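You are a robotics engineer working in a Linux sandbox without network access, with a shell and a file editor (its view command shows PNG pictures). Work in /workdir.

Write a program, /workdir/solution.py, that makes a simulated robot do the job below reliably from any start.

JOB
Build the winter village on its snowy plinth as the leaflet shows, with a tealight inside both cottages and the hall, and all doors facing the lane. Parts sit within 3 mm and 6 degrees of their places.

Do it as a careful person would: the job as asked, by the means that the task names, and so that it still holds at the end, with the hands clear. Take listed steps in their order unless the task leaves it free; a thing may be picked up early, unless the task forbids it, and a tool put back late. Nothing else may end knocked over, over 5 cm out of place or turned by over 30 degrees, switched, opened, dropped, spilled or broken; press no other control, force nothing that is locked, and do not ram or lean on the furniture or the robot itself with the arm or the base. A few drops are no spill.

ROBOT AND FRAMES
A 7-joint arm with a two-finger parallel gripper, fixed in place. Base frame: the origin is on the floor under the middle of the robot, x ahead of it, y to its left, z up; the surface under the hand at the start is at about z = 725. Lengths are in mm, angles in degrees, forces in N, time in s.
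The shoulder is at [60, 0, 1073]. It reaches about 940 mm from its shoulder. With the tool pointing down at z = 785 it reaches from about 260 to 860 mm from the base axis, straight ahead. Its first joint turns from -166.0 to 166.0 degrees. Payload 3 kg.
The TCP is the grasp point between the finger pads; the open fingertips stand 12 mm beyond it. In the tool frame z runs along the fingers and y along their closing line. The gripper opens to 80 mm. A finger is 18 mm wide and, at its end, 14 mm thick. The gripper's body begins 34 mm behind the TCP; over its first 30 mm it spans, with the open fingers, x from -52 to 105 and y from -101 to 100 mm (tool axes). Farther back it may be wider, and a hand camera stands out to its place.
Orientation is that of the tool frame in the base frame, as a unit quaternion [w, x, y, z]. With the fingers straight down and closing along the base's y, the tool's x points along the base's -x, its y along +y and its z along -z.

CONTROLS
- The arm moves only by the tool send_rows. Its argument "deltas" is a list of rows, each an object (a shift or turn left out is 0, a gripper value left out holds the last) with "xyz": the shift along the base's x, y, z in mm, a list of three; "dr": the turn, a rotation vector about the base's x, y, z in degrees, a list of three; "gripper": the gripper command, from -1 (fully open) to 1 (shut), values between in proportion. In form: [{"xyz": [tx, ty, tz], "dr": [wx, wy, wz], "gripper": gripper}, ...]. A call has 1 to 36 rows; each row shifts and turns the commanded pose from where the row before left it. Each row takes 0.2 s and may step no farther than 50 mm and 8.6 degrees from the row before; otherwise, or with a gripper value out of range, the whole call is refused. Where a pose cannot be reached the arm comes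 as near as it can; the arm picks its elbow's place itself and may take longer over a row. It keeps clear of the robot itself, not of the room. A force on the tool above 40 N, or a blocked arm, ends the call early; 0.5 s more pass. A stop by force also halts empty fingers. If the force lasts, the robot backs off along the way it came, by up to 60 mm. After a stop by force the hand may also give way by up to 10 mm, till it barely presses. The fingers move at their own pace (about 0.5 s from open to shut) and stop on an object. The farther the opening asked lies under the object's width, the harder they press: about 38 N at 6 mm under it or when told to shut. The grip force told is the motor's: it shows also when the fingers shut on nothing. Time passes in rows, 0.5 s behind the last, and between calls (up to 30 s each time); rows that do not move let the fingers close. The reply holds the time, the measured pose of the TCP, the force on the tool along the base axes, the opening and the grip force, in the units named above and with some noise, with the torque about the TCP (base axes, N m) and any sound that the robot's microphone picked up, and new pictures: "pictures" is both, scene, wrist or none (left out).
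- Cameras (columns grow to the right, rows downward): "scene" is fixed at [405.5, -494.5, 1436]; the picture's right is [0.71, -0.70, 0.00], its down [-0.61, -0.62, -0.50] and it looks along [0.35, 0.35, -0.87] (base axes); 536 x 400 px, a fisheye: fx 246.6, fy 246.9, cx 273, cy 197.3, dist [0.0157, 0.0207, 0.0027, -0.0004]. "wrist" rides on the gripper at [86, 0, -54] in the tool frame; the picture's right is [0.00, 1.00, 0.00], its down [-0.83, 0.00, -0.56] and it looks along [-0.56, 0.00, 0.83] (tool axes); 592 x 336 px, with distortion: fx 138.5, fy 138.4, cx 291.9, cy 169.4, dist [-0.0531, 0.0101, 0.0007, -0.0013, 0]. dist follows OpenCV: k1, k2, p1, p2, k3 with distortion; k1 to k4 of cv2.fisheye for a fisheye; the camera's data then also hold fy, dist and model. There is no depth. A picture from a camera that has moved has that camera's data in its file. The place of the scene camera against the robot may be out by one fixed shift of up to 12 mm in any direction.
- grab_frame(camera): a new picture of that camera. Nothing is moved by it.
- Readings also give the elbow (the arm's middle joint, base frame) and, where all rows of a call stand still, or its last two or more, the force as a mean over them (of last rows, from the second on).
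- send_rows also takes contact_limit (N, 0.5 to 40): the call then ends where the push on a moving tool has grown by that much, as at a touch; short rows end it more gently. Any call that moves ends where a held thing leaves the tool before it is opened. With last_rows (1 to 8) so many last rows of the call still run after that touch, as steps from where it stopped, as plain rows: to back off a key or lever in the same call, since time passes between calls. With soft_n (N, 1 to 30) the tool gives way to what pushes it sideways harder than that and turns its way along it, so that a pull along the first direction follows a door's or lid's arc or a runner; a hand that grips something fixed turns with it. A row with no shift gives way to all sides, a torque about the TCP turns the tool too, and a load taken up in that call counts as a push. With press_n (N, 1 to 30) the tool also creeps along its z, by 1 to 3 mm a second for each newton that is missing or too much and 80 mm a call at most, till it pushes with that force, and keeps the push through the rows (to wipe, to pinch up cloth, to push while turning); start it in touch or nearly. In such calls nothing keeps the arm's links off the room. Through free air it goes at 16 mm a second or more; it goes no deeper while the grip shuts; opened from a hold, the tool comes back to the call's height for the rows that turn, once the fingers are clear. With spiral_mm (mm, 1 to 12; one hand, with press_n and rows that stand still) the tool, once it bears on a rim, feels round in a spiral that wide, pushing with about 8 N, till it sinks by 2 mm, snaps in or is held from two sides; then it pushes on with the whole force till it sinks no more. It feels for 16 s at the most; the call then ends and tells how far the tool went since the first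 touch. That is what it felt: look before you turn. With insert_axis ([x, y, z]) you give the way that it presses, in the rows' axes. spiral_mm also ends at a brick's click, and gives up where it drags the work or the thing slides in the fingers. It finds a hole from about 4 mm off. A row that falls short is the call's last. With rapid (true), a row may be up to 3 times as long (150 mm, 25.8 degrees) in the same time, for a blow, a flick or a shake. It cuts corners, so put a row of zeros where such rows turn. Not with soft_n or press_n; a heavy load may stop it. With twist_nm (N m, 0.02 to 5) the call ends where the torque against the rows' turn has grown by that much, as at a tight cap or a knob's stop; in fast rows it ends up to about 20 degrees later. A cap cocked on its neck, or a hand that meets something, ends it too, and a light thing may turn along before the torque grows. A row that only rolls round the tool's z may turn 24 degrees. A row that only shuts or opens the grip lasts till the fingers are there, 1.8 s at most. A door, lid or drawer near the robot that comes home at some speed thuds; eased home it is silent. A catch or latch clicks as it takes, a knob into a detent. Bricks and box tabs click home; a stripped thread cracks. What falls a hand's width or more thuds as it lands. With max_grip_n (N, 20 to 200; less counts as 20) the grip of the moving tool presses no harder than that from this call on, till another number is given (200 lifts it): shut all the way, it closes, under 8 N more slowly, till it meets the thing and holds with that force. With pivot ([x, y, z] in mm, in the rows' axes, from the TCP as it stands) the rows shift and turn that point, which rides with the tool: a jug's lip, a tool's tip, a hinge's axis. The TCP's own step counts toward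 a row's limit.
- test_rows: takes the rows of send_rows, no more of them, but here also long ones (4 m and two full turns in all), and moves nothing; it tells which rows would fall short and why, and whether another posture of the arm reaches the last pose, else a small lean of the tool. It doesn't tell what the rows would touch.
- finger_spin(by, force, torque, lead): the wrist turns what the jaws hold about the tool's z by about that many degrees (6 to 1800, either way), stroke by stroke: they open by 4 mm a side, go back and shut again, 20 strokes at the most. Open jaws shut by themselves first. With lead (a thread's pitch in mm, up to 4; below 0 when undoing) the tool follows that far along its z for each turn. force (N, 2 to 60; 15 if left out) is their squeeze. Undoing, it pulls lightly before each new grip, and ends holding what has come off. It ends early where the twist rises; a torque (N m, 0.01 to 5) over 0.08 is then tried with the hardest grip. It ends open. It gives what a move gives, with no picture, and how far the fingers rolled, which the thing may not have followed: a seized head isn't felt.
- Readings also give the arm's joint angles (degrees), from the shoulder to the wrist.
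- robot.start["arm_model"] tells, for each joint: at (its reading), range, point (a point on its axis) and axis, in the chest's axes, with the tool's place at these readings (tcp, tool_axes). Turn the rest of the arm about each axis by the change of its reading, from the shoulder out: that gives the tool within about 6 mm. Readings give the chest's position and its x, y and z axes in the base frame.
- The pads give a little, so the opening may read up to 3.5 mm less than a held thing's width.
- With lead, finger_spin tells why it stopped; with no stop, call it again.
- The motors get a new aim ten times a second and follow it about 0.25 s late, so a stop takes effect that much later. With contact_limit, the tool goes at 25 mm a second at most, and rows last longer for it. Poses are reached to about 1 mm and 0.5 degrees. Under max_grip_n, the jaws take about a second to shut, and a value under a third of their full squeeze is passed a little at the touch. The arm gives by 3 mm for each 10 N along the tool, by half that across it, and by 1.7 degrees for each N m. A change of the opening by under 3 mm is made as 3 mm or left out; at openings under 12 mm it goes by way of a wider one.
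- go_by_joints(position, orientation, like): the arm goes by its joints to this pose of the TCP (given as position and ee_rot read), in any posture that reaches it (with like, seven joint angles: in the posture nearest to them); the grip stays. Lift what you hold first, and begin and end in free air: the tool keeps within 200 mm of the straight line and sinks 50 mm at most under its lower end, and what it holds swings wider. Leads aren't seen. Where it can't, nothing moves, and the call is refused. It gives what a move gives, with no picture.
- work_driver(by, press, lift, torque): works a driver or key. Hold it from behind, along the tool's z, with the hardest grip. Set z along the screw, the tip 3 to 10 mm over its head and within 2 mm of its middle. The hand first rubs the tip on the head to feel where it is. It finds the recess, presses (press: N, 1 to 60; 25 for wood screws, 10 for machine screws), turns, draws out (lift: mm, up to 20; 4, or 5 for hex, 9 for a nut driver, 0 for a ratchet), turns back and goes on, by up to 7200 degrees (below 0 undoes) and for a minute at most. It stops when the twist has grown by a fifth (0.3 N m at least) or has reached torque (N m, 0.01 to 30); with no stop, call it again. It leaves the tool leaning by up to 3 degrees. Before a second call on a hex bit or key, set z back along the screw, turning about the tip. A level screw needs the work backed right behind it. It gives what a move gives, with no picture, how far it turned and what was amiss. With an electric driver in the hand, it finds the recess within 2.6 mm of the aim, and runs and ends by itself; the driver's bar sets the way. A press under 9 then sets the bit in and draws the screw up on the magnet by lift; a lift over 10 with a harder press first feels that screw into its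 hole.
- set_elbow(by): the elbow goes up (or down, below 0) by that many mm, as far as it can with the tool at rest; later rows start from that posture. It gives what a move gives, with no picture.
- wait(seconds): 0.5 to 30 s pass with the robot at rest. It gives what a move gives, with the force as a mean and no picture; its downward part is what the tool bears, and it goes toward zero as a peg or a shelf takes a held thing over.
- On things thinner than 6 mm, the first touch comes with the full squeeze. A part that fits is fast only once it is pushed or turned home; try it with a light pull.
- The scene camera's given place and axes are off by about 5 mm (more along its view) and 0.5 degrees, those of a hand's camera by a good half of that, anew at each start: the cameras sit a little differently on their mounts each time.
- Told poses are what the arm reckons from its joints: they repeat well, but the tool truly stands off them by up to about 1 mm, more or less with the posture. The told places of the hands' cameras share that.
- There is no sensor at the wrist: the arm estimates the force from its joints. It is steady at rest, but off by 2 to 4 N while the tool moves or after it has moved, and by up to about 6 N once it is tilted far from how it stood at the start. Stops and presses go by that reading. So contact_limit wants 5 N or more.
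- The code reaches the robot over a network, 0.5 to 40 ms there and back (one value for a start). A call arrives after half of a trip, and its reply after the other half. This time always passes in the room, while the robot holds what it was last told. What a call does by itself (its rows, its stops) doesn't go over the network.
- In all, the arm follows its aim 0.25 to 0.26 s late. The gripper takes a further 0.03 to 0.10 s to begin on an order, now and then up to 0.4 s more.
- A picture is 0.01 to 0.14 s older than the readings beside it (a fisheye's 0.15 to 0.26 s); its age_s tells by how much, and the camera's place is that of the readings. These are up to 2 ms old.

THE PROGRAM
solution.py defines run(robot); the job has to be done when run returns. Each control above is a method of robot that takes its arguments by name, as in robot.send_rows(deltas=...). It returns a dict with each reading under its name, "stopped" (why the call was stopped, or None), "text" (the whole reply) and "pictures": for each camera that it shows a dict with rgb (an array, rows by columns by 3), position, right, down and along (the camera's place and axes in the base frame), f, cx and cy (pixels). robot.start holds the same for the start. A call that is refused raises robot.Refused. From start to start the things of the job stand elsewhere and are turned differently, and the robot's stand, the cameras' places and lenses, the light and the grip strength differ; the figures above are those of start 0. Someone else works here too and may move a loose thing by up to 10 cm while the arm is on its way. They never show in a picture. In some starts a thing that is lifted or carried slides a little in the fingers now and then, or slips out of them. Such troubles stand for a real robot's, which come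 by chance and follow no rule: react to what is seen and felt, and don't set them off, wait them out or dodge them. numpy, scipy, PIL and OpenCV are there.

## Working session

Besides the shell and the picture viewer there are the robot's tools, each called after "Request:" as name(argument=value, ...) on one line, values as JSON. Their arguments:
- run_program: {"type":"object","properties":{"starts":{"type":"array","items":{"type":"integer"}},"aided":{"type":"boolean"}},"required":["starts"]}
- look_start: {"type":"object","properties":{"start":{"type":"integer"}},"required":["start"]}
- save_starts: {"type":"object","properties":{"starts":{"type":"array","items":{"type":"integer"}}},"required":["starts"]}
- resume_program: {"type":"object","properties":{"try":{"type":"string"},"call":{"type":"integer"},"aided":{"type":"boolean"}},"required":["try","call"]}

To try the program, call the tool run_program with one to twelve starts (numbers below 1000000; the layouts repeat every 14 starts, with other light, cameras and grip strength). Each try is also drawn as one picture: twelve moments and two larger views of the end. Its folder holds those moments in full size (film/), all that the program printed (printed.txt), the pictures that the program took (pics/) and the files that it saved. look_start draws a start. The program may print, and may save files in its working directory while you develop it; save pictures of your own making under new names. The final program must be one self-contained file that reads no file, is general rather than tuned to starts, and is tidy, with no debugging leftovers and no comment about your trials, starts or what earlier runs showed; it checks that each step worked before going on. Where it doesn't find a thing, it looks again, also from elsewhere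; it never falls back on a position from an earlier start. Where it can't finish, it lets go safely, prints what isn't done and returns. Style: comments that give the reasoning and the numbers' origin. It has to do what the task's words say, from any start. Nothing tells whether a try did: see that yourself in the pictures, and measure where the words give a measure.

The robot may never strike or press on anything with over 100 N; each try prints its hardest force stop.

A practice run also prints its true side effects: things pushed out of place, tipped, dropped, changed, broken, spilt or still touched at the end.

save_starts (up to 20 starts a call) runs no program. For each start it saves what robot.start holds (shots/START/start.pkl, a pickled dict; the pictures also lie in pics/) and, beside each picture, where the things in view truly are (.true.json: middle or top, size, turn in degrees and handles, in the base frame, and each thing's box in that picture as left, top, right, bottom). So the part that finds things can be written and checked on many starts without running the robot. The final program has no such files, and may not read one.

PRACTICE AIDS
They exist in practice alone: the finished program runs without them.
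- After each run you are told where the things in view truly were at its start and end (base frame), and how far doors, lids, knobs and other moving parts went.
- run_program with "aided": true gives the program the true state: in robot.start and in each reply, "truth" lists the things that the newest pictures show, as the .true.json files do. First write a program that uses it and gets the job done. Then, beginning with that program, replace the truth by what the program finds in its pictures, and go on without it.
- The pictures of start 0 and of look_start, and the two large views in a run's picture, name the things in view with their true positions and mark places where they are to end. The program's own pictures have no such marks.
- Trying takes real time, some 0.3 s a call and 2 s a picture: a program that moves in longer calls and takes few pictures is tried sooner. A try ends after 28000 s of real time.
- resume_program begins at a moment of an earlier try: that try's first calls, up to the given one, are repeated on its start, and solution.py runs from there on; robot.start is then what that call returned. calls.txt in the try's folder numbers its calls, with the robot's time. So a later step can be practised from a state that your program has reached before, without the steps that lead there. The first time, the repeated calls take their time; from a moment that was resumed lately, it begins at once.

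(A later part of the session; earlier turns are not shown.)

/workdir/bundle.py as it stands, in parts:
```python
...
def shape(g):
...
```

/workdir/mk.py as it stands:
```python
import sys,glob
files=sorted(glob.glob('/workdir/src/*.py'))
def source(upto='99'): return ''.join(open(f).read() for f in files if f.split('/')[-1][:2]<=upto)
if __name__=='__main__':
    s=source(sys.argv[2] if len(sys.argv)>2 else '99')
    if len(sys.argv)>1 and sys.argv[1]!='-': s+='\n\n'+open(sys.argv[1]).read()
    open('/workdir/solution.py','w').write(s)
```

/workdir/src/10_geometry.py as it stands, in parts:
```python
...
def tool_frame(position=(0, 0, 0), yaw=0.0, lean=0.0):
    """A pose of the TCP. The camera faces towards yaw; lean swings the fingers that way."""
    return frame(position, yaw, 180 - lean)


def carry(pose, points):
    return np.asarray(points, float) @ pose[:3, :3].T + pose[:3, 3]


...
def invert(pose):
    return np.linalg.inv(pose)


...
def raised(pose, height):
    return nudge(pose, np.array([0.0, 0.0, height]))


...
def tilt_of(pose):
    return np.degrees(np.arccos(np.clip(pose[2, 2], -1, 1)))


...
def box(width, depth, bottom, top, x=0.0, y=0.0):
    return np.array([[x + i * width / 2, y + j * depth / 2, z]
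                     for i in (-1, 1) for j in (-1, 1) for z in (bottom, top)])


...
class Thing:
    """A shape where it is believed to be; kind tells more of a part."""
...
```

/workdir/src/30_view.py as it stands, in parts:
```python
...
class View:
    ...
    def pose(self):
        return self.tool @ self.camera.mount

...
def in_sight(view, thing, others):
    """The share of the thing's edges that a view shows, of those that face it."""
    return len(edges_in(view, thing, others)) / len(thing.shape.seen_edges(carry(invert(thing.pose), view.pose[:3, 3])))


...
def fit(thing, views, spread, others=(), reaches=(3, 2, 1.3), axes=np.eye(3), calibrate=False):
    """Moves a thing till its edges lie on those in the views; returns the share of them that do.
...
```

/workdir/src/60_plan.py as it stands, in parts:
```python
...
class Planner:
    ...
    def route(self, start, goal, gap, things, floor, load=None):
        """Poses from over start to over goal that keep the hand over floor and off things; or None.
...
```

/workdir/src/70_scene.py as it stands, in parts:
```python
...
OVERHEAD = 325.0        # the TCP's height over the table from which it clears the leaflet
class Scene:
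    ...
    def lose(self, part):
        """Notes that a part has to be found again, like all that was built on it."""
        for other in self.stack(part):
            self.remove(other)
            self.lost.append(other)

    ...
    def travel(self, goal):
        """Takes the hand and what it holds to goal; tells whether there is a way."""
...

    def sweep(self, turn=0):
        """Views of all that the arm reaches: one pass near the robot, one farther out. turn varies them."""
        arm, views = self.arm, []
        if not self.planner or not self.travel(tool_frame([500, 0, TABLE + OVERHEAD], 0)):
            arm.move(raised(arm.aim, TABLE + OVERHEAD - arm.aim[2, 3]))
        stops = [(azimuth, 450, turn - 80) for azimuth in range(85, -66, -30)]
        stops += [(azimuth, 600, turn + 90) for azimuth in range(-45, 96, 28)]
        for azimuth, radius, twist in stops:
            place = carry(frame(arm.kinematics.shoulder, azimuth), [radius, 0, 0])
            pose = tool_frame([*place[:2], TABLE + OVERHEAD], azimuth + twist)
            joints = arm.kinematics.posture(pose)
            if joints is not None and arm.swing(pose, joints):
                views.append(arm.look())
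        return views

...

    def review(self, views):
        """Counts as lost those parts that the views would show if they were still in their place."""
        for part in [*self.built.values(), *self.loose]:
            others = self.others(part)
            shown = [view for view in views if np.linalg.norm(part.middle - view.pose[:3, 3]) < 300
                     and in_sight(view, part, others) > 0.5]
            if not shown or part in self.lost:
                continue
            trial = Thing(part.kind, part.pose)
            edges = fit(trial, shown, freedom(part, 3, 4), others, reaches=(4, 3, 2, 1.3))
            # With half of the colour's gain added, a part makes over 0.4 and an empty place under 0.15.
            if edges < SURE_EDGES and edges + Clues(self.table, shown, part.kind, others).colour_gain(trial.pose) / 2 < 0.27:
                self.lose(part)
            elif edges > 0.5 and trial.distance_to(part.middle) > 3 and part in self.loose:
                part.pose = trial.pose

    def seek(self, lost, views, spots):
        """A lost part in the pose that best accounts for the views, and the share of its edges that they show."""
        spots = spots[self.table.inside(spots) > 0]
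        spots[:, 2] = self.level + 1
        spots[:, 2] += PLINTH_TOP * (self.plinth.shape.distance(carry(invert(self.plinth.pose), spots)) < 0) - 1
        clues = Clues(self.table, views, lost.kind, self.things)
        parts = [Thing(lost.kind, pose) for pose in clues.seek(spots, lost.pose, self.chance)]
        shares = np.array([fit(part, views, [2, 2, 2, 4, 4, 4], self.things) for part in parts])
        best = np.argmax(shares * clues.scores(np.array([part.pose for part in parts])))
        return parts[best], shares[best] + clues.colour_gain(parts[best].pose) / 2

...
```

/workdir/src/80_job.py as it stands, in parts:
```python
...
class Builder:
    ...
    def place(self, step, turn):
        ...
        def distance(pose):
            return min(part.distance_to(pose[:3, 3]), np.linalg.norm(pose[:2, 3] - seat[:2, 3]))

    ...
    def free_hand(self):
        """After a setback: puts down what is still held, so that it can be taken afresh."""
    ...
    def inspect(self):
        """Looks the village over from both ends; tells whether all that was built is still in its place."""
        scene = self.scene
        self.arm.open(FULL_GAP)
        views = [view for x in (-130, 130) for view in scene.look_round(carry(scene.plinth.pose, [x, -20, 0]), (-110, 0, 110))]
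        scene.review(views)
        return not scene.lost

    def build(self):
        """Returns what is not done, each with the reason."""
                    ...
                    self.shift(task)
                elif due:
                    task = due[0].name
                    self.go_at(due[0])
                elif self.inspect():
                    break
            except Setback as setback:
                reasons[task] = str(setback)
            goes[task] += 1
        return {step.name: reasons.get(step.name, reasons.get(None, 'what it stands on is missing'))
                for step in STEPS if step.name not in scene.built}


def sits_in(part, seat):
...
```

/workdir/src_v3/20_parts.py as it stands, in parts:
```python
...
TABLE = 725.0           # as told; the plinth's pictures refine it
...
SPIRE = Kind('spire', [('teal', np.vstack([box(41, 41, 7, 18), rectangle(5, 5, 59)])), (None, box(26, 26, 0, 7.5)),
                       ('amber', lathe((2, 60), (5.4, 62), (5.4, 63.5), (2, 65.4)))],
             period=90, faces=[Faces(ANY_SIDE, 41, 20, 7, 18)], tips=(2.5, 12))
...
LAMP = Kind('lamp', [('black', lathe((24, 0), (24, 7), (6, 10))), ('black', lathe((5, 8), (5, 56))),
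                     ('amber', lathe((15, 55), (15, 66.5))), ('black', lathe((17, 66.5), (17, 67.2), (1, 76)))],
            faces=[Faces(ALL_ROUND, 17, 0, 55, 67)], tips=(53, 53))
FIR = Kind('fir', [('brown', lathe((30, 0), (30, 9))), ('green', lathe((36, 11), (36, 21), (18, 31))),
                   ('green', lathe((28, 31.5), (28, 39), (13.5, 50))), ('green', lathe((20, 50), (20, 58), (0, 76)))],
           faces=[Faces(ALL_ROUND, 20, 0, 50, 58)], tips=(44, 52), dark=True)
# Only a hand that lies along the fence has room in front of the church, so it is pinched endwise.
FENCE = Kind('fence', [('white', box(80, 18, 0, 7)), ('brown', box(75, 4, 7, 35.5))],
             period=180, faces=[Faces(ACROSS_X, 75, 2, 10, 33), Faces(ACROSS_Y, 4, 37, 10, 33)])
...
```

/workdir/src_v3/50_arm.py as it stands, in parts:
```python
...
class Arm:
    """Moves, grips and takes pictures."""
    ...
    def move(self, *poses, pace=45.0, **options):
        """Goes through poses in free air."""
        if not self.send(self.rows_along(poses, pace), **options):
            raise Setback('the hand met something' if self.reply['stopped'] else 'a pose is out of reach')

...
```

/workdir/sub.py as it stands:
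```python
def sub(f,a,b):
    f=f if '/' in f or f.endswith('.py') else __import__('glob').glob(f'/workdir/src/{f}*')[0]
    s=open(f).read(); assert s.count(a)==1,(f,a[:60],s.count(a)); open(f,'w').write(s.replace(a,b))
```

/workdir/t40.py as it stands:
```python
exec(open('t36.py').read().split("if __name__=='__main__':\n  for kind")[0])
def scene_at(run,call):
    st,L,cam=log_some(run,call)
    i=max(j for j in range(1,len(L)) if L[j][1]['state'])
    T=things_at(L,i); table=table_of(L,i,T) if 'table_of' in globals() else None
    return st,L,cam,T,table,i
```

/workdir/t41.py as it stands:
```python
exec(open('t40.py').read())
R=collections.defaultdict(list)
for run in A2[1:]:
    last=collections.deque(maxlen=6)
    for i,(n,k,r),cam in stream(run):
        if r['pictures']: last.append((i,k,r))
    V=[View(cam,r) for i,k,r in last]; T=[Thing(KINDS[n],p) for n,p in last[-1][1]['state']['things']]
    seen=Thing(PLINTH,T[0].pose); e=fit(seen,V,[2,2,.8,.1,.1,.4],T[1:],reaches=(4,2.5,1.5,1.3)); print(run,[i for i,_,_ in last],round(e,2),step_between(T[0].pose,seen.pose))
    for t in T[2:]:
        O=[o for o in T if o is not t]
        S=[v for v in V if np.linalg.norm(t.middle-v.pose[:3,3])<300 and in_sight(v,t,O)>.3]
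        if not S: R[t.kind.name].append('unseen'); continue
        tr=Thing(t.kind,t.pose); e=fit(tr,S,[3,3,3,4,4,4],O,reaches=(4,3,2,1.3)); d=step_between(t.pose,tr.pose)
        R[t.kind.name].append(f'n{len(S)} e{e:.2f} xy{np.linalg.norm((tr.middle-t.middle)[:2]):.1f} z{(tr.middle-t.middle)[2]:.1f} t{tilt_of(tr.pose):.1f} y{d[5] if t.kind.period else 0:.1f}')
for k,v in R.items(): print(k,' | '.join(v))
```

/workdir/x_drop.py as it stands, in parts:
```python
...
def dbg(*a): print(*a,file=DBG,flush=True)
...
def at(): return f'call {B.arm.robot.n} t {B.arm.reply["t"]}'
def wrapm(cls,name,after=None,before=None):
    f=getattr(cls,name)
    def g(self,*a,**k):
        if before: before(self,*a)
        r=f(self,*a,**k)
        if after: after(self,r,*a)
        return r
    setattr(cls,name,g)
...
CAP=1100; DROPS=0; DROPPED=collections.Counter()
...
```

View /workdir/v/a.png

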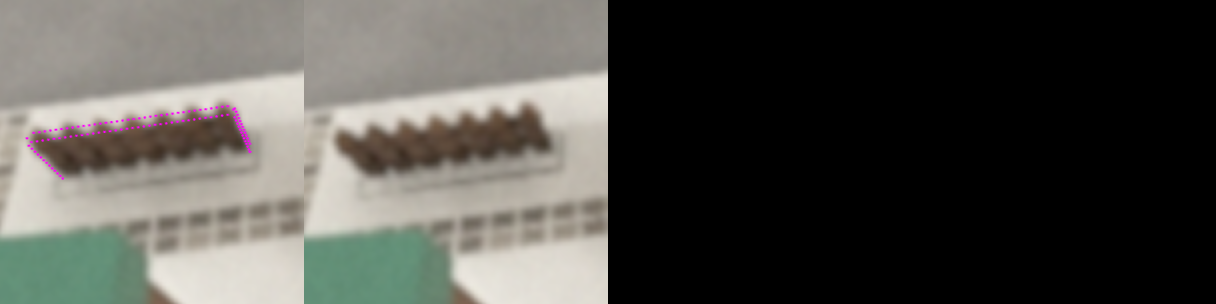

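```bash
cd /workdir && python - <<'E'
from sub import sub
sub('20',"box(75, 4, 7, 35.5)","box(75, 4, 7, 37)")
sub('70','''    def seek(self, lost, views, spots):''','''    def check_seats(self, views):
        """Counts as lost those built parts that stand askew or on the rim of their seat, 7 mm too high."""
        for part in list(self.built.values()):
            others = self.others(part)
            shown = self.showing(part, views, 0.3)
            if shown and part not in self.lost:
                trials = [Thing(part.kind, raised(part.pose, height)) for height in (0, 4)]
                best = max(trials, key=lambda trial: fit(trial, shown, [3, 3, 3, 6, 6, 2], others, (5, 4, 3, 2, 1.3)))
                # The pictures put a seated part's corners within 3 mm of their places.
                if np.linalg.norm(best.corners - part.corners, axis=1).max() > 4.5:
                    self.lose(part)

    def seek(self, lost, views, spots):''')
sub('70','''    def review(self, views):
        """Counts as lost those parts that the views would show if they were still in their place."""
        for part in [*self.built.values(), *self.loose]:
            others = self.others(part)
            shown = [view for view in views if np.linalg.norm(part.middle - view.pose[:3, 3]) < 300
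                     and in_sight(view, part, others) > 0.5]
''','''    def showing(self, part, views, share=0.5):
        """Those of the views that show such a share of a part from near enough to judge."""
        return [view for view in views if np.linalg.norm(part.middle - view.pose[:3, 3]) < 300
                and in_sight(view, part, self.things) > share]

    def review(self, views):
        """Counts as lost those parts that the views would show if they were still in their place."""
        for part in [*self.built.values(), *self.loose]:
            others, shown = self.others(part), self.showing(part, views)
''')
sub('70','''            others = self.others(part)
            shown = self.showing(part, views, 0.3)
''','''            others, shown = self.others(part), self.showing(part, views, 0.3)
''')
sub('70','''        arm, views = self.arm, []
        if not self.planner or not self.travel(tool_frame([500, 0, TABLE + OVERHEAD], 0)):
            arm.move(raised(arm.aim, TABLE + OVERHEAD - arm.aim[2, 3]))
''','''        arm, views = self.arm, []
        self.rise()
''')
sub('70','''    def sweep(self, turn=0):''','''    def rise(self):
        """Takes the hand up to where it is clear of everything."""
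        if not self.planner or not self.travel(tool_frame([450, 0, TABLE + OVERHEAD], 0)):
            self.arm.move(raised(self.arm.aim, TABLE + OVERHEAD - self.arm.aim[2, 3]))

    def sweep(self, turn):''')
sub('80','''        scene.review(views)
        return not scene.lost
''','''        scene.review(views)
        scene.check_seats(views)
        return not scene.lost
''')
sub('80','''            goes[task] += 1
        return''','''            goes[task] += 1
        with contextlib.suppress(Setback):
            self.free_hand()
            scene.rise()
        return''')
E
python mk.py x_drop.py; python t41.py 024_start32 024_start33 024_start38 023_start31 | grep fence; grep -n "^6[0-9][0-9]" runs/024_start30/calls.txt | sed -n 6,16p | cut -c1-150
```

```text
fence n5 e0.61 xy0.9 z1.1 t1.7 y0.0 | n5 e0.66 xy0.9 z1.1 t0.9 y-0.0 | n4 e0.49 xy0.3 z0.9 t1.0 y0.1 | n6 e0.49 xy0.2 z-0.4 t0.6 y-0.1
605:605 1032.5 s go_by_joints
606:606 1033.5 s go_by_joints
607:607 1034.5 s go_by_joints
608:608 1035.2 s send_rows
609:609 1036.4 s send_rows
610:610 1037.1 s send_rows
611:611 1038.1 s send_rows
612:612 1040.5 s send_rows
613:613 1041.2 s send_rows
614:614 1042.0 s send_rows
615:615 1042.9 s send_rows
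```

```bash
cd /workdir && cat > x_over.py <<'E'
DROPS=0; CAP=1900
PLAN={LAMP:2,FIR:2,SPIRE:1,FENCE:1}
_follow=Arm.follow
def follow_drop(arm,route):
    h=B.scene.hold
    if h and h.is_known and DROPPED[h.part.kind]<PLAN.get(h.part.kind,0) and tilt_of(arm.aim@h.pose)<5:
        pl=B.scene.plinth
        over=[i for i,p in enumerate(route) if pl.shape.distance(carry(invert(pl.pose),[*p[:2,3],pl.pose[2,3]+11]))<-8]
        if over and over[-1]==len(route)-1 and RNG.random()<.7:
            k=RNG.choice(over); DROPPED[h.part.kind]+=1
            if k>4: _follow(arm,route[:k-3])
            arm.robot.drop=.7; _follow(arm,route[max(k-4,0):k+2])
    _follow(arm,route)
Arm.follow=follow_drop
wrapm(Planner,'blockers',lambda s,r,part,*a:dbg('NOTE blockers of',part.kind.name,[t.kind.name for t in r],at()))
E
(cat x_stat.py; echo; cat x_over.py) > x_drop.py; python mk.py x_drop.py
```

```text
(no output)
```

Request:
run_program(starts=[30,31,35,36], aided=true)

```text
start 30: the program ran to its end; ended at 2245 s after 1254 calls; force stops 0; side effects: none; picture: runs/025_start30/film.png
truly, at the start (base frame, mm): snowy plinth middle [392.0, -93.0, 736.0], turned 97.0 degrees; battery tealight middle [662.0, 42.0, 743.0], turned -67.0 degrees; red cottage middle [372.0, -421.0, 756.0], turned 96.0 degrees; short snowy roof middle [588.0, -627.0, 754.0], turned 124.0 degrees; battery tealight middle [618.0, -71.0, 743.0], turned 142.0 degrees; cream church hall middle [383.0, 416.0, 756.0], turned 144.0 degrees; long snowy roof middle [413.0, 281.0, 755.0], turned -26.0 degrees; battery tealight middle [661.0, -231.0, 743.0], turned 43.0 degrees; blue cottage middle [584.0, 152.0, 756.0], turned -20.0 degrees; short snowy roof middle [670.0, -442.0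, 754.0], turned 91.0 degrees; cream church tower middle [576.0, 374.0, 769.0], turned -59.0 degrees; brown belfry middle [296.0, 219.0, 744.0], turned 158.0 degrees; teal spire middle [531.0, 265.0, 756.0], turned 60.0 degrees; green wooden fir middle [544.0, -393.0, 762.0], turned -76.0 degrees; green wooden fir middle [454.0, -512.0, 762.0], turned -179.0 degrees; green wooden fir middle [564.0, -169.0, 762.0], turned 60.0 degrees
truly, at the end (base frame, mm): snowy plinth middle [392.0, -93.0, 736.0], turned 97.0 degrees; red cottage middle [373.0, -262.0, 771.0], turned 97.0 degrees; short snowy roof middle [331.0, 68.0, 824.0], turned 98.0 degrees; cream church hall middle [338.0, -65.0, 771.0], turned 98.0 degrees; long snowy roof middle [338.0, -65.0, 825.0], turned 98.0 degrees; blue cottage middle [332.0, 68.0, 771.0], turned 98.0 degrees; short snowy roof middle [374.0, -261.0, 824.0], turned 97.0 degrees; cream church tower middle [350.0, -161.0, 784.0], turned 97.0 degrees; brown belfry middle [376.0, 253.0, 744.0], turned 154.0 degrees; teal spire middle [531.0, 265.0, 756.0], turned 60.0 degrees; green wooden fir middle [477.0, -274.0, 777.0], turned 117.0 degrees; green wooden fir middle [430.0, 98.0, 777.0], turned 158.0 degrees; green wooden fir middle [398.0, 17.0, 777.0], turned 174.0 degrees; black lamp post middle [468.0, -202.0, 777.0], turned -60.0 degrees; black lamp post middle [449.0, -10.0, 777.0], turned 155.0 degrees; brown picket fence middle [458.0, -120.0, 760.0], turned 97.0 degrees
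{'belfry': 'there is no way to carry it', 'spire': 'what it stands on is missing'}
cpu 457 built 16 calls 1250 + 4

start 31: the program ran to its end; ended at 2957 s after 1498 calls; force stops 0; side effects: none; picture: runs/025_start31/film.png
truly, at the start (base frame, mm): snowy plinth middle [391.0, -161.0, 736.0], turned 87.0 degrees; battery tealight middle [629.0, -44.0, 743.0], turned 17.0 degrees; red cottage middle [642.0, -633.0, 756.0], turned -21.0 degrees; short snowy roof middle [336.0, -564.0, 754.0], turned -26.0 degrees; battery tealight middle [583.0, -125.0, 743.0], turned 174.0 degrees; cream church hall middle [312.0, 224.0, 756.0], turned 31.0 degrees; long snowy roof middle [478.0, 163.0, 755.0], turned -61.0 degrees; battery tealight middle [587.0, -342.0, 743.0], turned -122.0 degrees; blue cottage middle [679.0, 285.0, 756.0], turned 82.0 degrees; short snowy roof middle [414.0, -675.0, 754.0], turned 89.0 degrees; cream church tower middle [316.0, 350.0, 769.0], turned 3.0 degrees; brown belfry middle [610.0, 59.0, 744.0], turned -127.0 degrees; teal spire middle [567.0, 337.0, 756.0], turned -14.0 degrees; green wooden fir middle [641.0, -439.0, 762.0], turned -22.0 degrees; green wooden fir middle [594.0, -537.0, 762.0], turned -91.0 degrees; green wooden fir middle [718.0, -542.0, 762.0], turned 166.0 degrees
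truly, at the end (base frame, mm): snowy plinth middle [391.0, -162.0, 736.0], turned 87.0 degrees; red cottage middle [343.0, -326.0, 771.0], turned 87.0 degrees; short snowy roof middle [358.0, 7.0, 824.0], turned -93.0 degrees; cream church hall middle [343.0, -126.0, 771.0], turned 88.0 degrees; long snowy roof middle [343.0, -126.0, 825.0], turned 88.0 degrees; blue cottage middle [358.0, 7.0, 771.0], turned 88.0 degrees; short snowy roof middle [344.0, -325.0, 824.0], turned 87.0 degrees; cream church tower middle [338.0, -222.0, 784.0], turned 87.0 degrees; brown belfry middle [338.0, -222.0, 840.0], turned 177.0 degrees; teal spire middle [338.0, -223.0, 884.0], turned -93.0 degrees; green wooden fir middle [416.0, -55.0, 777.0], turned -54.0 degrees; green wooden fir middle [444.0, -355.0, 777.0], turned -113.0 degrees; green wooden fir middle [718.0, -542.0, 762.0], turned 166.0 degrees; black lamp post middle [447.0, -283.0, 777.0], turned -78.0 degrees; black lamp post middle [466.0, -13.0, 754.0], turned 3.0 degrees; brown picket fence middle [351.0, -545.0, 731.0], turned 10.0 degrees
{'fence': 'the hand has no room or reach to take it', 'right lamp': 'the hand has no room or reach to take it', 'right fir': 'the lamp lies in its seat'}
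cpu 947 built 15 calls 1494 + 4

start 35: the program ran to its end; ended at 1501 s after 889 calls; force stops 12, the hardest at 54 N; side effects: none; picture: runs/025_start35/film.png
truly, at the start (base frame, mm): snowy plinth middle [484.0, 259.0, 736.0], turned -44.0 degrees; battery tealight middle [240.0, 623.0, 743.0], turned 121.0 degrees; red cottage middle [946.0, 54.0, 756.0], turned -147.0 degrees; short snowy roof middle [827.0, 219.0, 754.0], turned 48.0 degrees; battery tealight middle [737.0, 124.0, 743.0], turned -13.0 degrees; cream church hall middle [272.0, 220.0, 756.0], turned 158.0 degrees; long snowy roof middle [416.0, 706.0, 755.0], turned -18.0 degrees; battery tealight middle [545.0, 418.0, 743.0], turned 35.0 degrees; blue cottage middle [308.0, 471.0, 756.0], turned 136.0 degrees; short snowy roof middle [659.0, -98.0, 754.0], turned 78.0 degrees; cream church tower middle [67.0, 662.0, 769.0], turned -33.0 degrees; brown belfry middle [178.0, 386.0, 744.0], turned 105.0 degrees; teal spire middle [193.0, 470.0, 756.0], turned -96.0 degrees; green wooden fir middle [405.0, 65.0, 762.0], turned -153.0 degrees; green wooden fir middle [650.0, 306.0, 762.0], turned 156.0 degrees; green wooden fir middle [729.0, -45.0, 762.0], turned 151.0 degrees
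truly, at the end (base frame, mm): snowy plinth middle [483.0, 256.0, 736.0], turned -45.0 degrees; red cottage middle [393.0, 400.0, 771.0], turned -45.0 degrees; short snowy roof middle [630.0, 166.0, 824.0], turned -45.0 degrees; cream church hall middle [542.0, 267.0, 771.0], turned -44.0 degrees; long snowy roof middle [542.0, 268.0, 825.0], turned 136.0 degrees; blue cottage middle [630.0, 166.0, 771.0], turned -44.0 degrees; short snowy roof middle [393.0, 400.0, 824.0], turned 135.0 degrees; cream church tower middle [474.0, 335.0, 784.0], turned -43.0 degrees; brown belfry middle [474.0, 335.0, 840.0], turned 47.0 degrees; teal spire middle [474.0, 334.0, 884.0], turned -133.0 degrees; green wooden fir middle [304.0, 344.0, 777.0], turned -47.0 degrees; green wooden fir middle [571.0, 82.0, 777.0], turned 36.0 degrees; green wooden fir middle [546.0, 166.0, 777.0], turned 136.0 degrees; black lamp post middle [355.0, 294.0, 777.0], turned -23.0 degrees; black lamp post middle [488.0, 155.0, 778.0], turned 113.0 degrees; brown picket fence middle [414.0, 236.0, 759.0], turned 136.0 degrees
{'spire': 'the hand met something'}
cpu 248 built 17 calls 886 + 3

start 36: the program ran to its end; ended at 3692 s after 1906 calls; force stops 0; side effects: village lamp0 on the floor; village fence on the floor; village fir0 is still touched; picture: runs/025_start36/film.png
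truly, at the start (base frame, mm): snowy plinth middle [433.0, 250.0, 736.0], turned -40.0 degrees; battery tealight middle [599.0, 387.0, 743.0], turned -121.0 degrees; red cottage middle [822.0, 84.0, 756.0], turned 30.0 degrees; short snowy roof middle [678.0, 64.0, 754.0], turned -87.0 degrees; battery tealight middle [396.0, 584.0, 743.0], turned 179.0 degrees; cream church hall middle [167.0, 460.0, 756.0], turned -34.0 degrees; long snowy roof middle [279.0, 554.0, 755.0], turned -171.0 degrees; battery tealight middle [457.0, 451.0, 743.0], turned -149.0 degrees; blue cottage middle [362.0, 779.0, 756.0], turned 47.0 degrees; short snowy roof middle [692.0, -86.0, 754.0], turned -76.0 degrees; cream church tower middle [220.0, 631.0, 769.0], turned -51.0 degrees; brown belfry middle [47.0, 460.0, 744.0], turned 134.0 degrees; teal spire middle [39.0, 545.0, 756.0], turned 49.0 degrees; green wooden fir middle [754.0, -11.0, 762.0], turned 177.0 degrees; green wooden fir middle [814.0, 338.0, 762.0], turned 21.0 degrees; green wooden fir middle [675.0, 282.0, 762.0], turned -113.0 degrees
truly, at the end (base frame, mm): snowy plinth middle [433.0, 250.0, 736.0], turned -40.0 degrees; red cottage middle [332.0, 387.0, 771.0], turned -40.0 degrees; short snowy roof middle [587.0, 174.0, 824.0], turned -40.0 degrees; cream church hall middle [491.0, 267.0, 771.0], turned -40.0 degrees; long snowy roof middle [491.0, 267.0, 825.0], turned 139.0 degrees; blue cottage middle [588.0, 174.0, 771.0], turned -40.0 degrees; short snowy roof middle [332.0, 386.0, 824.0], turned -40.0 degrees; cream church tower middle [417.0, 329.0, 784.0], turned -39.0 degrees; brown belfry middle [417.0, 330.0, 840.0], turned -39.0 degrees; teal spire middle [417.0, 330.0, 884.0], turned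 141.0 degrees; green wooden fir middle [247.0, 355.0, 785.0], turned -180.0 degrees; green wooden fir middle [814.0, 338.0, 762.0], turned 21.0 degrees; green wooden fir middle [675.0, 282.0, 762.0], turned -113.0 degrees; black lamp post middle [339.0, 273.0, 754.0], turned 80.0 degrees; winter village leaflet middle [647.0, 561.0, 858.0], turned -47.0 degrees
CRASH
cpu 1076 built 12 calls 1901 + 5
```

```bash
cd /workdir && python ev.py 025 | cut -c1-1700
```

```text
== 025_start30 16 | last:  INSPECTED call 1248 t 2239.4 16
!it slipped in the fingers@337; lost belfry@337 e38 t0/87; seek belfry@353 m1.11 e0 t89/90; !there is no way to carry it@363; aside@369 t89; seek belfry@384 m1.2 e1 t90/90; !there is no way to carry it@397; aside@403 t90; seek belfry@416 m1.18 e1 t90/90; !there is no way to carry it@429; aside@435 t90; seek belfry@448 m1.2 e1 t89/90; !there is no way to carry it@461; aside@467 t90; seek belfry@480 m1.19 e1 t90/90; !there is no way to carry it@493; aside@499 t89; seek belfry@512 m1.16 e1 t90/90; !there is no way to carry it@525; aside@531 t90; seek belfry@544 m1.17 e1 t90/90; !there is no way to carry it@557; aside@563 t90; seek belfry@576 m1.19 e1 t90/90; !there is no way to carry it@589; aside@595 t90; seek belfry@608 m1.19 e1 t90/90; !there is no way to carry it@621; aside@627 t90; seek belfry@640 m1.19 e1 t89/90; !there is no way to carry it@653; aside@659 t89; seek belfry@672 m1.18 e1 t90/90; !there is no way to carry it@685; aside@691 t90; seek belfry@704 m1.2 e1 t90/90; !there is no way to carry it@717; aside@723 t90; seek belfry@736 m1.17 e1 t90/90; !there is no way to carry it@749; aside@755 t90; seek belfry@768 m1.19 e1 t90/90; 
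DROP fence@784; !it slipped in the fingers@785; lost fence@785; seek fence@800 m0.87; 
DROP lamp@835; !it slipped in the fingers@836; lost lamp@836; seek lamp@853 m0.94; 
DROP fir@914; !it slipped in the fingers@915; lost fir@915 e127 t0/0; seek fir@930 m1.12 e1 t102/101; seek fir@945 m0.96 e1 t101/101; aside@968 t21; seek fir@983 m1.01 e1 t1/0; 
DROP fir@995; !it slipped in the fingers@996; lost fir@996 e41 t0/47; seek fir@1016 m1.1 e2 t46/47; aside@1032 t10; seek fir@1047 m1.01 e1 t0/0; !it slipped in the fingers@1086; lost fir@1086 e47 t0/100; seek fir@1107 m1.13 e2 t100/101; aside@1123 t100; seek fir@1138 m1.1 e2 t101/101; aside@1159 t21; seek fir@1174 m1.17 e2 t0/0
== 025_start31 19 | last:  INSPECTED call 1492 t 2947.0 15
spiral@119; aside@314 t0; 
DROP spire@379; !it slipped in the fingers@380; lost spire@380 e133 t0/0; seek spire@398 m0.94 e2 t0/0; 
DROP fence@431; !it slipped in the fingers@432; lost fence@432; lost lamp@449 e13 t0/0; seek fence@449 m0.99; seek lamp@465 m0.99 e1 t0/0; !the hand has less room than it s@471; aside@487 t81; seek fence@504 m0.95; NOTE blockers of fence [] call 504 t 822.0; aside@522 t0; NOTE blockers of fence [] call 522 t 876.8; lost fence@522; !the hand has no room or reach to@522; seek fence@538 m0.98; NOTE blockers of fence [] call 538 t 927.2; lost fence@538; !the hand has no room or reach to@538; seek fence@553 m1.02; NOTE blockers of fence [] call 553 t 977.4; lost fence@553; !the hand has no room or reach to@553; seek fence@568 m0.79; NOTE blockers of fence [] call 568 t 1026.4; lost fence@568; !the hand has no room or reach to@568; seek fence@583 m0.8; NOTE blockers of fence [] call 583 t 1076.7; lost fence@583; !the hand has no room or reach to@583; seek fence@598 m0.79; NOTE blockers of fence [] call 598 t 1126.9; lost fence@598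; !the hand has no room or reach to@598; seek fence@613 m0.94; !the hand has less room than it s@621; NOTE blockers of fence [] call 621 t 1200.8; lost fence@621; !the hand has no room or reach to@621; seek fence@637 m1.02; NOTE blockers of fence [] call 637 t 1245.9; lost fence@637; !the hand has no room or reach to@637; seek fence@652 m1.02; NOTE blockers of fence [] call 652 t 1293.0; lost fence@652; !the hand has no room or reach to@652; seek fence@667 m1.02; 
DROP lamp@706; !it slipped in the fingers@707; lost lamp@707; seek lamp@725 m0.35; seek lamp@742 m0.29; seek lamp@757 m0.35; seek lamp@780 m1.05; NOTE blockers of lamp [] call 780 t 1534.4; lost lamp@780; !the hand has no room or reach to@780; seek lamp@793 m0.92; NOTE blockers of lamp [] call 793 t 1563.9; lost lamp@793; !the hand has no room or reach to@793; seek lamp@806 m0.92; NOTE blockers of lamp [] call 806 t 1594.6; lost lamp@806; !the hand has no room or reach to@806; seek lamp@819 m0.92; NOTE blockers of lamp [] call 819 t 1625.8; lost lamp@819; !the hand has no room or reach to@819; seek lamp@832 m0.93; NOTE blockers of lamp [] call 832 t 1656.5; lost lamp@832; !the hand has no room or reach to@832; seek lamp@845 m0.93; NOTE blockers of lamp [] call 845 t 1687.0; lost lamp@845; !the hand has no room or reach to@845; seek lamp@858 m0.93; NOTE blockers of lamp ['blue cottage', 'short roof'] call 858 t 1717.2; aside@875 t0; NOTE blockers of lamp ['blue cottage'] call 875 t 1754.2; aside@893 t0; NOTE blockers of lamp [] call 893 t 1783.3; NOTE blockers of lamp [] call 942 t 1851.7; lost lamp@942; !the hand has no room or reach to@942; seek lamp@955 m0.95; NOTE blockers of lamp [] call 955 t 1874.2; lost lamp@955; !the hand has no room or reach to@955; seek lamp@968 m0.94; NOTE blockers of lamp [] call 968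 t 1901.5; lost lamp@968; !the hand has no room or reach to@968; seek lamp@981 m0.92; NOTE blockers of lamp [] call 981 t 1928.3; lost lamp@981; !the hand has no room or reach to@981; seek lamp@994 m0.92; NOTE blockers of lamp [] call 994 t 1959.6; lost lamp@994; !the hand has no room or reach to@994; seek lamp@1007 m0.91; 
DROP fir@1021; !it slipped in the fingers@1022; lost fir@1022 e128 t0/101; seek fir@1041 m1.1 e1 t101/101; seek fir@1055 m0.99 e1 t101/101; !it slipped in the fingers@1070; lost fir@1070 e35 t75/101; seek fir@1089 m1.01 e1 t101/101; aside@1108 t101; seek fir@1124 m0.9 e1 t101/101; aside@1147 t21; seek fir@1162 m1.05 e1 t0/0; NOTE blockers of lamp [] call 1211 t 2358.1; lost lamp@1211; !the lamp lies in its seat@1211; seek lamp@1224 m0.9; NOTE blockers of lamp [] call 1224 t 2383.4; lost lamp@1224; !the lamp lies in its seat@1224; seek lamp@1237 m0.93; NOTE blockers of lamp [] call 1237 t 2414.8; lost lamp@1237; !the lamp lies in its seat@1237; seek lamp@1250 m0.93; NOTE blockers of lamp [] call 1250 t 2447.3; lost lamp@1250; !the lamp lies in its seat@1250; seek lamp@1263 m0.93; NOTE blockers of lamp [] call 1263 t 2479.7; lost lamp@1263; !the lamp lies in its seat@1263; seek lamp@1276 m0.91; NOTE blockers of lamp [] call 1276 t 2510.3; lost lamp@1276; !the lamp lies in its seat@1276; seek lamp@1289 m0.92; NOTE blockers of lamp [] call 1289 t 2540.7; lost lamp@1289; !the lamp lies in its seat@1289; seek lamp@1302 m0.91; NOTE blockers of lamp [] call 1302 t 2570.2; lost lamp@1302; !the lamp lies in its seat@1302; seek lamp@1315 m0.93; NOTE blockers of lamp [] call 1315 t 2603.5; lost lamp@1315; !the lamp lies in its seat@1315; seek lamp@1328 m0.92; NOTE blockers of lamp ['blue cottage', 'short roof'] call 1328 t 2635.8; aside@1346 t0; NOTE blockers of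 lamp ['blue cottage'] call 1346 t 2674.3; aside@1364 t0; NOTE blockers of lamp [] call 1364 t 2704.8; NOTE blockers of lamp [] call 1415 t 2774.8; lost lamp@1415; !the lamp lies in its seat@1415; seek lamp@1428 m0.97; NOTE bl
== 025_start35 19 | last: SETBACK the hand met something call 883 t 1495.7 [477.0, 340.5, 880.9]
NOTE blockers of red cottage ['fence'] call 118 t 188.1; aside@135 t0; aside@154 t0; spiral@202; 
DROP fence@390; !the hand met something@391; aside@398 t0; seek fence@413 m0.72; 
DROP fir@499; !it slipped in the fingers@500; lost fir@500 e62 t0/0; seek fir@518 m1.12 e3 t0/0; 
DROP fir@530; !it slipped in the fingers@531; lost fir@531 e138 t0/101; seek fir@546 m1.02 e2 t101/101; seek fir@563 m0.98 e2 t105/101; NOTE blockers of fir [] call 563 t 924.3; lost fir@563 e2 t105/101; !the hand has no room or reach to@563; seek fir@579 m1.07 e1 t101/101; aside@596 t101; seek fir@609 m1.16 e2 t100/101; aside@631 t10; seek fir@645 m1.22 e2 t0/0; lost fir@746 e5 t0/0; seek fir@761 m1.14 e3 t0/0; spiral@783; lost spire@811 e4 t0/0; FORCE@817; !the hand met something@817; FORCE@823; !the hand met something@823; FORCE@829; !the hand met something@829; FORCE@835; !the hand met something@835; FORCE@841; !the hand met something@841; FORCE@847; !the hand met something@847; FORCE@853; !the hand met something@853; FORCE@859; !the hand met something@859; FORCE@865; !the hand met something@865; FORCE@871; !the hand met something@871; FORCE@877; !the hand met something@877; FORCE@883; !the hand met something@883
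== 025_start36 22 | last: RuntimeError: call cap

DROP spire@340; !it slipped in the fingers@341; lost spire@341 e137 t0/39; seek spire@363 m0.92 e2 t40/39; NOTE blockers of spire ['red cottage', 'short roof', 'long roof', 'tower', 'belfry'] call 363 t 569.; aside@381 t0; NOTE blockers of spire ['red cottage', 'long roof', 'tower', 'belfry'] call 381 t 610.1; aside@398 t0; NOTE blockers of spire ['long roof', 'tower', 'belfry'] call 398 t 639.0; aside@417 t0; NOTE blockers of spire ['tower', 'belfry'] call 417 t 673.6; aside@435 t0; NOTE blockers of spire ['tower'] call 435 t 705.8; aside@454 t0; !the hand has less room than it s@459; aside@487 t0; spiral@580; aside@653 t0; 
DROP fence@666; !it slipped in the fingers@667; lost fence@667; seek fence@683 m0.5; seek fence@700 m0.43; seek fence@712 m0.34; seek fence@727 m0.23; seek fence@753 m0.47; seek fence@775 m0.46; !it is not to be seen@775; seek fence@793 m0.44; seek fence@807 m0.38; seek fence@823 m0.37; seek fence@850 m0.45; seek fence@872 m0.42; !it is not to be seen@872; seek fence@890 m0.45; seek fence@904 m0.37; seek fence@920 m0.49; seek fence@947 m0.47; seek fence@967 m0.36; seek fence@981 m0.36; seek fence@995 m0.41; !it is not to be seen@995; 
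DROP lamp@1010; !it slipped in the fingers@1011; lost lamp@1011; seek lamp@1030 m0.44; seek lamp@1046 m0.52; seek lamp@1060 m0.55; seek lamp@1103 m0.33; seek lamp@1120 m0.48; seek lamp@1134 m0.52; seek lamp@1161 m0.6; seek lamp@1181 m0.57; seek lamp@1195 m0.45; seek lamp@1210 m0.5; !it is not to be seen@1210; seek lamp@1224 m0.76; seek lamp@1239 m0.5; seek lamp@1253 m0.48; seek lamp@1280 m0.68; seek lamp@1299 m0.41; seek lamp@1314 m0.51; !it is not to be seen@1314; seek lamp@1328 m0.46; seek lamp@1344 m0.39; seek lamp@1371 m0.49; seek lamp@1390 m0.6; seek lamp@1404 m0.44; !it is not to be seen@1404; 
DROP fir@1419; !it slipped in the fingers@1420; lost fir@1420 e152 t0/101; lost lamp@1437; seek fir@1437 m1.07 e1 t100/101; seek lamp@1454 m0.9; NOTE blockers of lamp [] call 1454 t 2846.4; NOTE blockers of fir ['long roof', 'tower', 'belfry', 'spire'] call 1454 t 2846.4; aside@1473 t0; NOTE blockers of fir ['tower', 'belfry', 'spire'] call 1473 t 2896.1; aside@1493 t0; NOTE blockers of fir ['tower', 'belfry'] call 1493 t 2930.7; aside@1510 t0; NOTE blockers of fir ['tower'] call 1510 t 2962.0; aside@1528 t0; aside@1545 t100; seek fir@1565 m1.15 e1 t100/101; NOTE blockers of lamp [] call 1658 t 3191.3; lost lamp@1658; !the hand has no room or reach to@1658; seek lamp@1674 m0.96; NOTE blockers of lamp [] call 1674 t 3218.1; lost lamp@1674; !the hand has no room or reach to@1674; seek lamp@1689 m0.93; NOTE blockers of lamp [] call 1689 t 3252.9; lost lamp@1689; !the hand has no room or reach to@1689; seek lamp@1704 m0.94; NOTE blockers of lamp [] call 1704 t 3284.0; lost lamp@1704; !the hand has no room or reach to@1704; seek lamp@1719 m0.92; NOTE blockers of lamp [] call 1719 t 3315.8; lost lamp@1719; !the hand has no room or reach to@1719; seek lamp@1734 m0.95; NOTE blockers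 of lamp [] call 1734 t 3346.8; lost lamp@1734; !the hand has no room or reach to@1734; seek lamp@1749 m0.94; NOTE blockers of lamp [] call 1749 t 3379.0; lost lamp@1749; !the hand has no room or reach to@1749; seek lamp@1764 m0.95; NOTE blockers of lamp [] call 1764 t 3414.3; lost lamp@1764; !the hand has no room or reach to@1764; seek lamp@1779 m0.97; NOTE blockers of lamp [] call 1779 t 3445.7; lost lamp@1779; !the hand has no room or reach to@1779; seek lamp@1794 m0.94; NOTE blockers of lamp [] cal
DROP fir@1875; !it slipped in the fingers@1876; lost fir@1876 e107 t0/0; seek fir@1891 m1.09 e2 t0/0;     if s.n>CAP: raise RuntimeError('call cap'); RuntimeError: call cap
```

```bash
cd /workdir && grep -v "^   \[" runs/025_start35/debug.txt | tail -28 | head -18 | cut -c1-160; python t27.py 025_start35 774 824 t | cut -c1-200 | awk '($1>=779 && $1<=786) || ($1>=809 && $1<=819)'
```

```text
  SOUGHT fir call 645 t 1091.4 4 [157.2 424.1 764.4] merit 1.22 err [0.2 0.1 2.4] yaw 0.0 tilt 0/0
  FOUND fir [157.2 424.1 763.1] call 645 t 1091.4 err [0.2 0.1 1.1] yaw 0.0 tilt 0/0
 pick fir call 656 t 1115.5 merit 0.27 lean 0 h 60 gap 19.5 of 20 err [-0.8  0.2  1. ] yaw 0.0 tilt 0/1
 placed left fir call 667 t 1132.1 off [ 0.9 -0.7 -0. ] err [1.5 3.4 1.1] yaw 0.0 tilt 0/0
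 pick fir call 680 t 1149.2 merit 0.25 lean 0 h 60 gap 19.5 of 20 err [0.4 0.2 0.7] yaw 0.0 tilt 0/0
 placed middle fir call 691 t 1163.1 off [ 0.4  0.6 -0. ] err [2.1 4.  1.1] yaw 0.0 tilt 0/0
 pick fir call 705 t 1182.5 merit 0.21 lean 0 h 60 gap 19.5 of 20 err [0.4 0.1 1.3] yaw 0.0 tilt 0/0
 placed right fir call 719 t 1202.5 off [-0.3  1.1 -0. ] err [1.1 4.6 1.1] yaw 0.0 tilt 0/0
  LOST fir [547.1 170.  778.1] call 746 t 1243.3 err [2.1 4.  1.1] yaw 0.0 tilt 0/0
 INSPECTED call 746 t 1243.3 17
  SOUGHT fir call 761 t 1273.0 4 [545.3 166.6 779.5] merit 1.14 err [0.3 0.6 2.5] yaw 0.0 tilt 0/0
  FOUND fir [545.3 166.7 778.1] call 761 t 1273.0 err [0.3 0.7 1.1] yaw 0.0 tilt 0/0
 pick fir call 772 t 1296.0 merit 0.13 lean 12 h 61 gap 19.5 of 20 err [1.4 1.3 2. ] yaw 0.0 tilt 0/0
 placed middle fir call 786 t 1327.6 off [0.1 0.5 0. ] err [1.8 3.9 1.1] yaw 0.0 tilt 0/0
  LOST spire [474.8 337.  885.8] call 811 t 1366.9 err [0.8 4.  1.8] yaw 0.7 tilt 0/0
 INSPECTED call 811 t 1366.9 17
SETBACK the hand met something call 817 t 1382.3 [476.3, 340.3, 880.9] 80.0
SETBACK the hand met something call 823 t 1392.5 [477.4, 338.8, 880.9] 80.0
779 send 1  6.0 1303.1 [547.5, 168.2, 811.1] 30 [1.8, -2.5, -0.6] 19.5 36.0 
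780 send 1 PIC  1303.9 [547.4, 168.2, 810.7] 30 [1.9, -2.4, -0.7] 19.5 35.8 
781 send 1   1305.1 [547.5, 169.0, 810.8] 30 [2.1, -2.4, -0.7] 19.5 36.1 
782 send 6  6.0 1306.7 [547.7, 168.3, 805.8] 30 [0.1, -1.8, 1.7] 19.5 35.7 stopped in row 5: the force on the tool changed by as much a
783 send 3   1324.0 [546.7, 168.5, 799.3] 32 [-1.4, -2.3, 8.2] 19.8 36.2 
784 send 1   1325.3 [546.5, 168.5, 799.2] 32 [-0.2, -1.2, 1.2] 25.8 0.0 
785 send 5   1326.9 [546.6, 168.0, 859.1] 32 [1.7, -1.1, -1.1] 25.8 0.0 
786 send 1 PIC  1327.6 [546.7, 168.1, 858.8] 32 [1.7, -1.2, -0.9] 25.8 0.1 
809 send 9   1365.4 [562.1, 153.9, 880.8] -48 [1.7, -1.9, 0.7] 80.0 0.0 
810 send 1   1366.1 [562.2, 154.1, 845.1] -48 [0.5, -2.4, 2.4] 80.0 0.0 
811 send 1 PIC  1366.9 [562.0, 154.0, 845.1] -48 [0.6, -2.3, 1.9] 80.0 0.1 
812 send 1   1373.5 [562.0, 154.0, 845.1] -48 [0.6, -2.3, 2.0] 80.0 0.0 
813 send 11   1376.3 [474.7, 337.2, 886.6] -41 [0.0, -1.9, 2.3] 80.0 0.1 
814 send 1   1377.1 [477.1, 338.8, 880.6] -41 [-3.6, -3.1, 34.6] 80.0 0.0 
815 send 1 PIC  1377.8 [477.1, 338.7, 880.6] -41 [-3.5, -3.1, 34.0] 80.0 0.0 
816 send 15   1381.4 [474.7, 337.6, 880.9] 44 [-1.4, -0.9, 18.4] 80.0 0.0 
817 send 1   1382.3 [476.3, 340.3, 880.9] 44 [0.5, -1.1, 7.4] 80.0 0.1 stopped in row 1: the force on the tool passed its limit at 
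818 send 1   1383.0 [476.5, 340.5, 880.9] 44 [0.9, -1.2, 7.4] 80.0 0.1 
819 send 15   1386.6 [474.3, 337.2, 885.2] -41 [0.7, -1.6, 1.6] 80.0 0.1 
```

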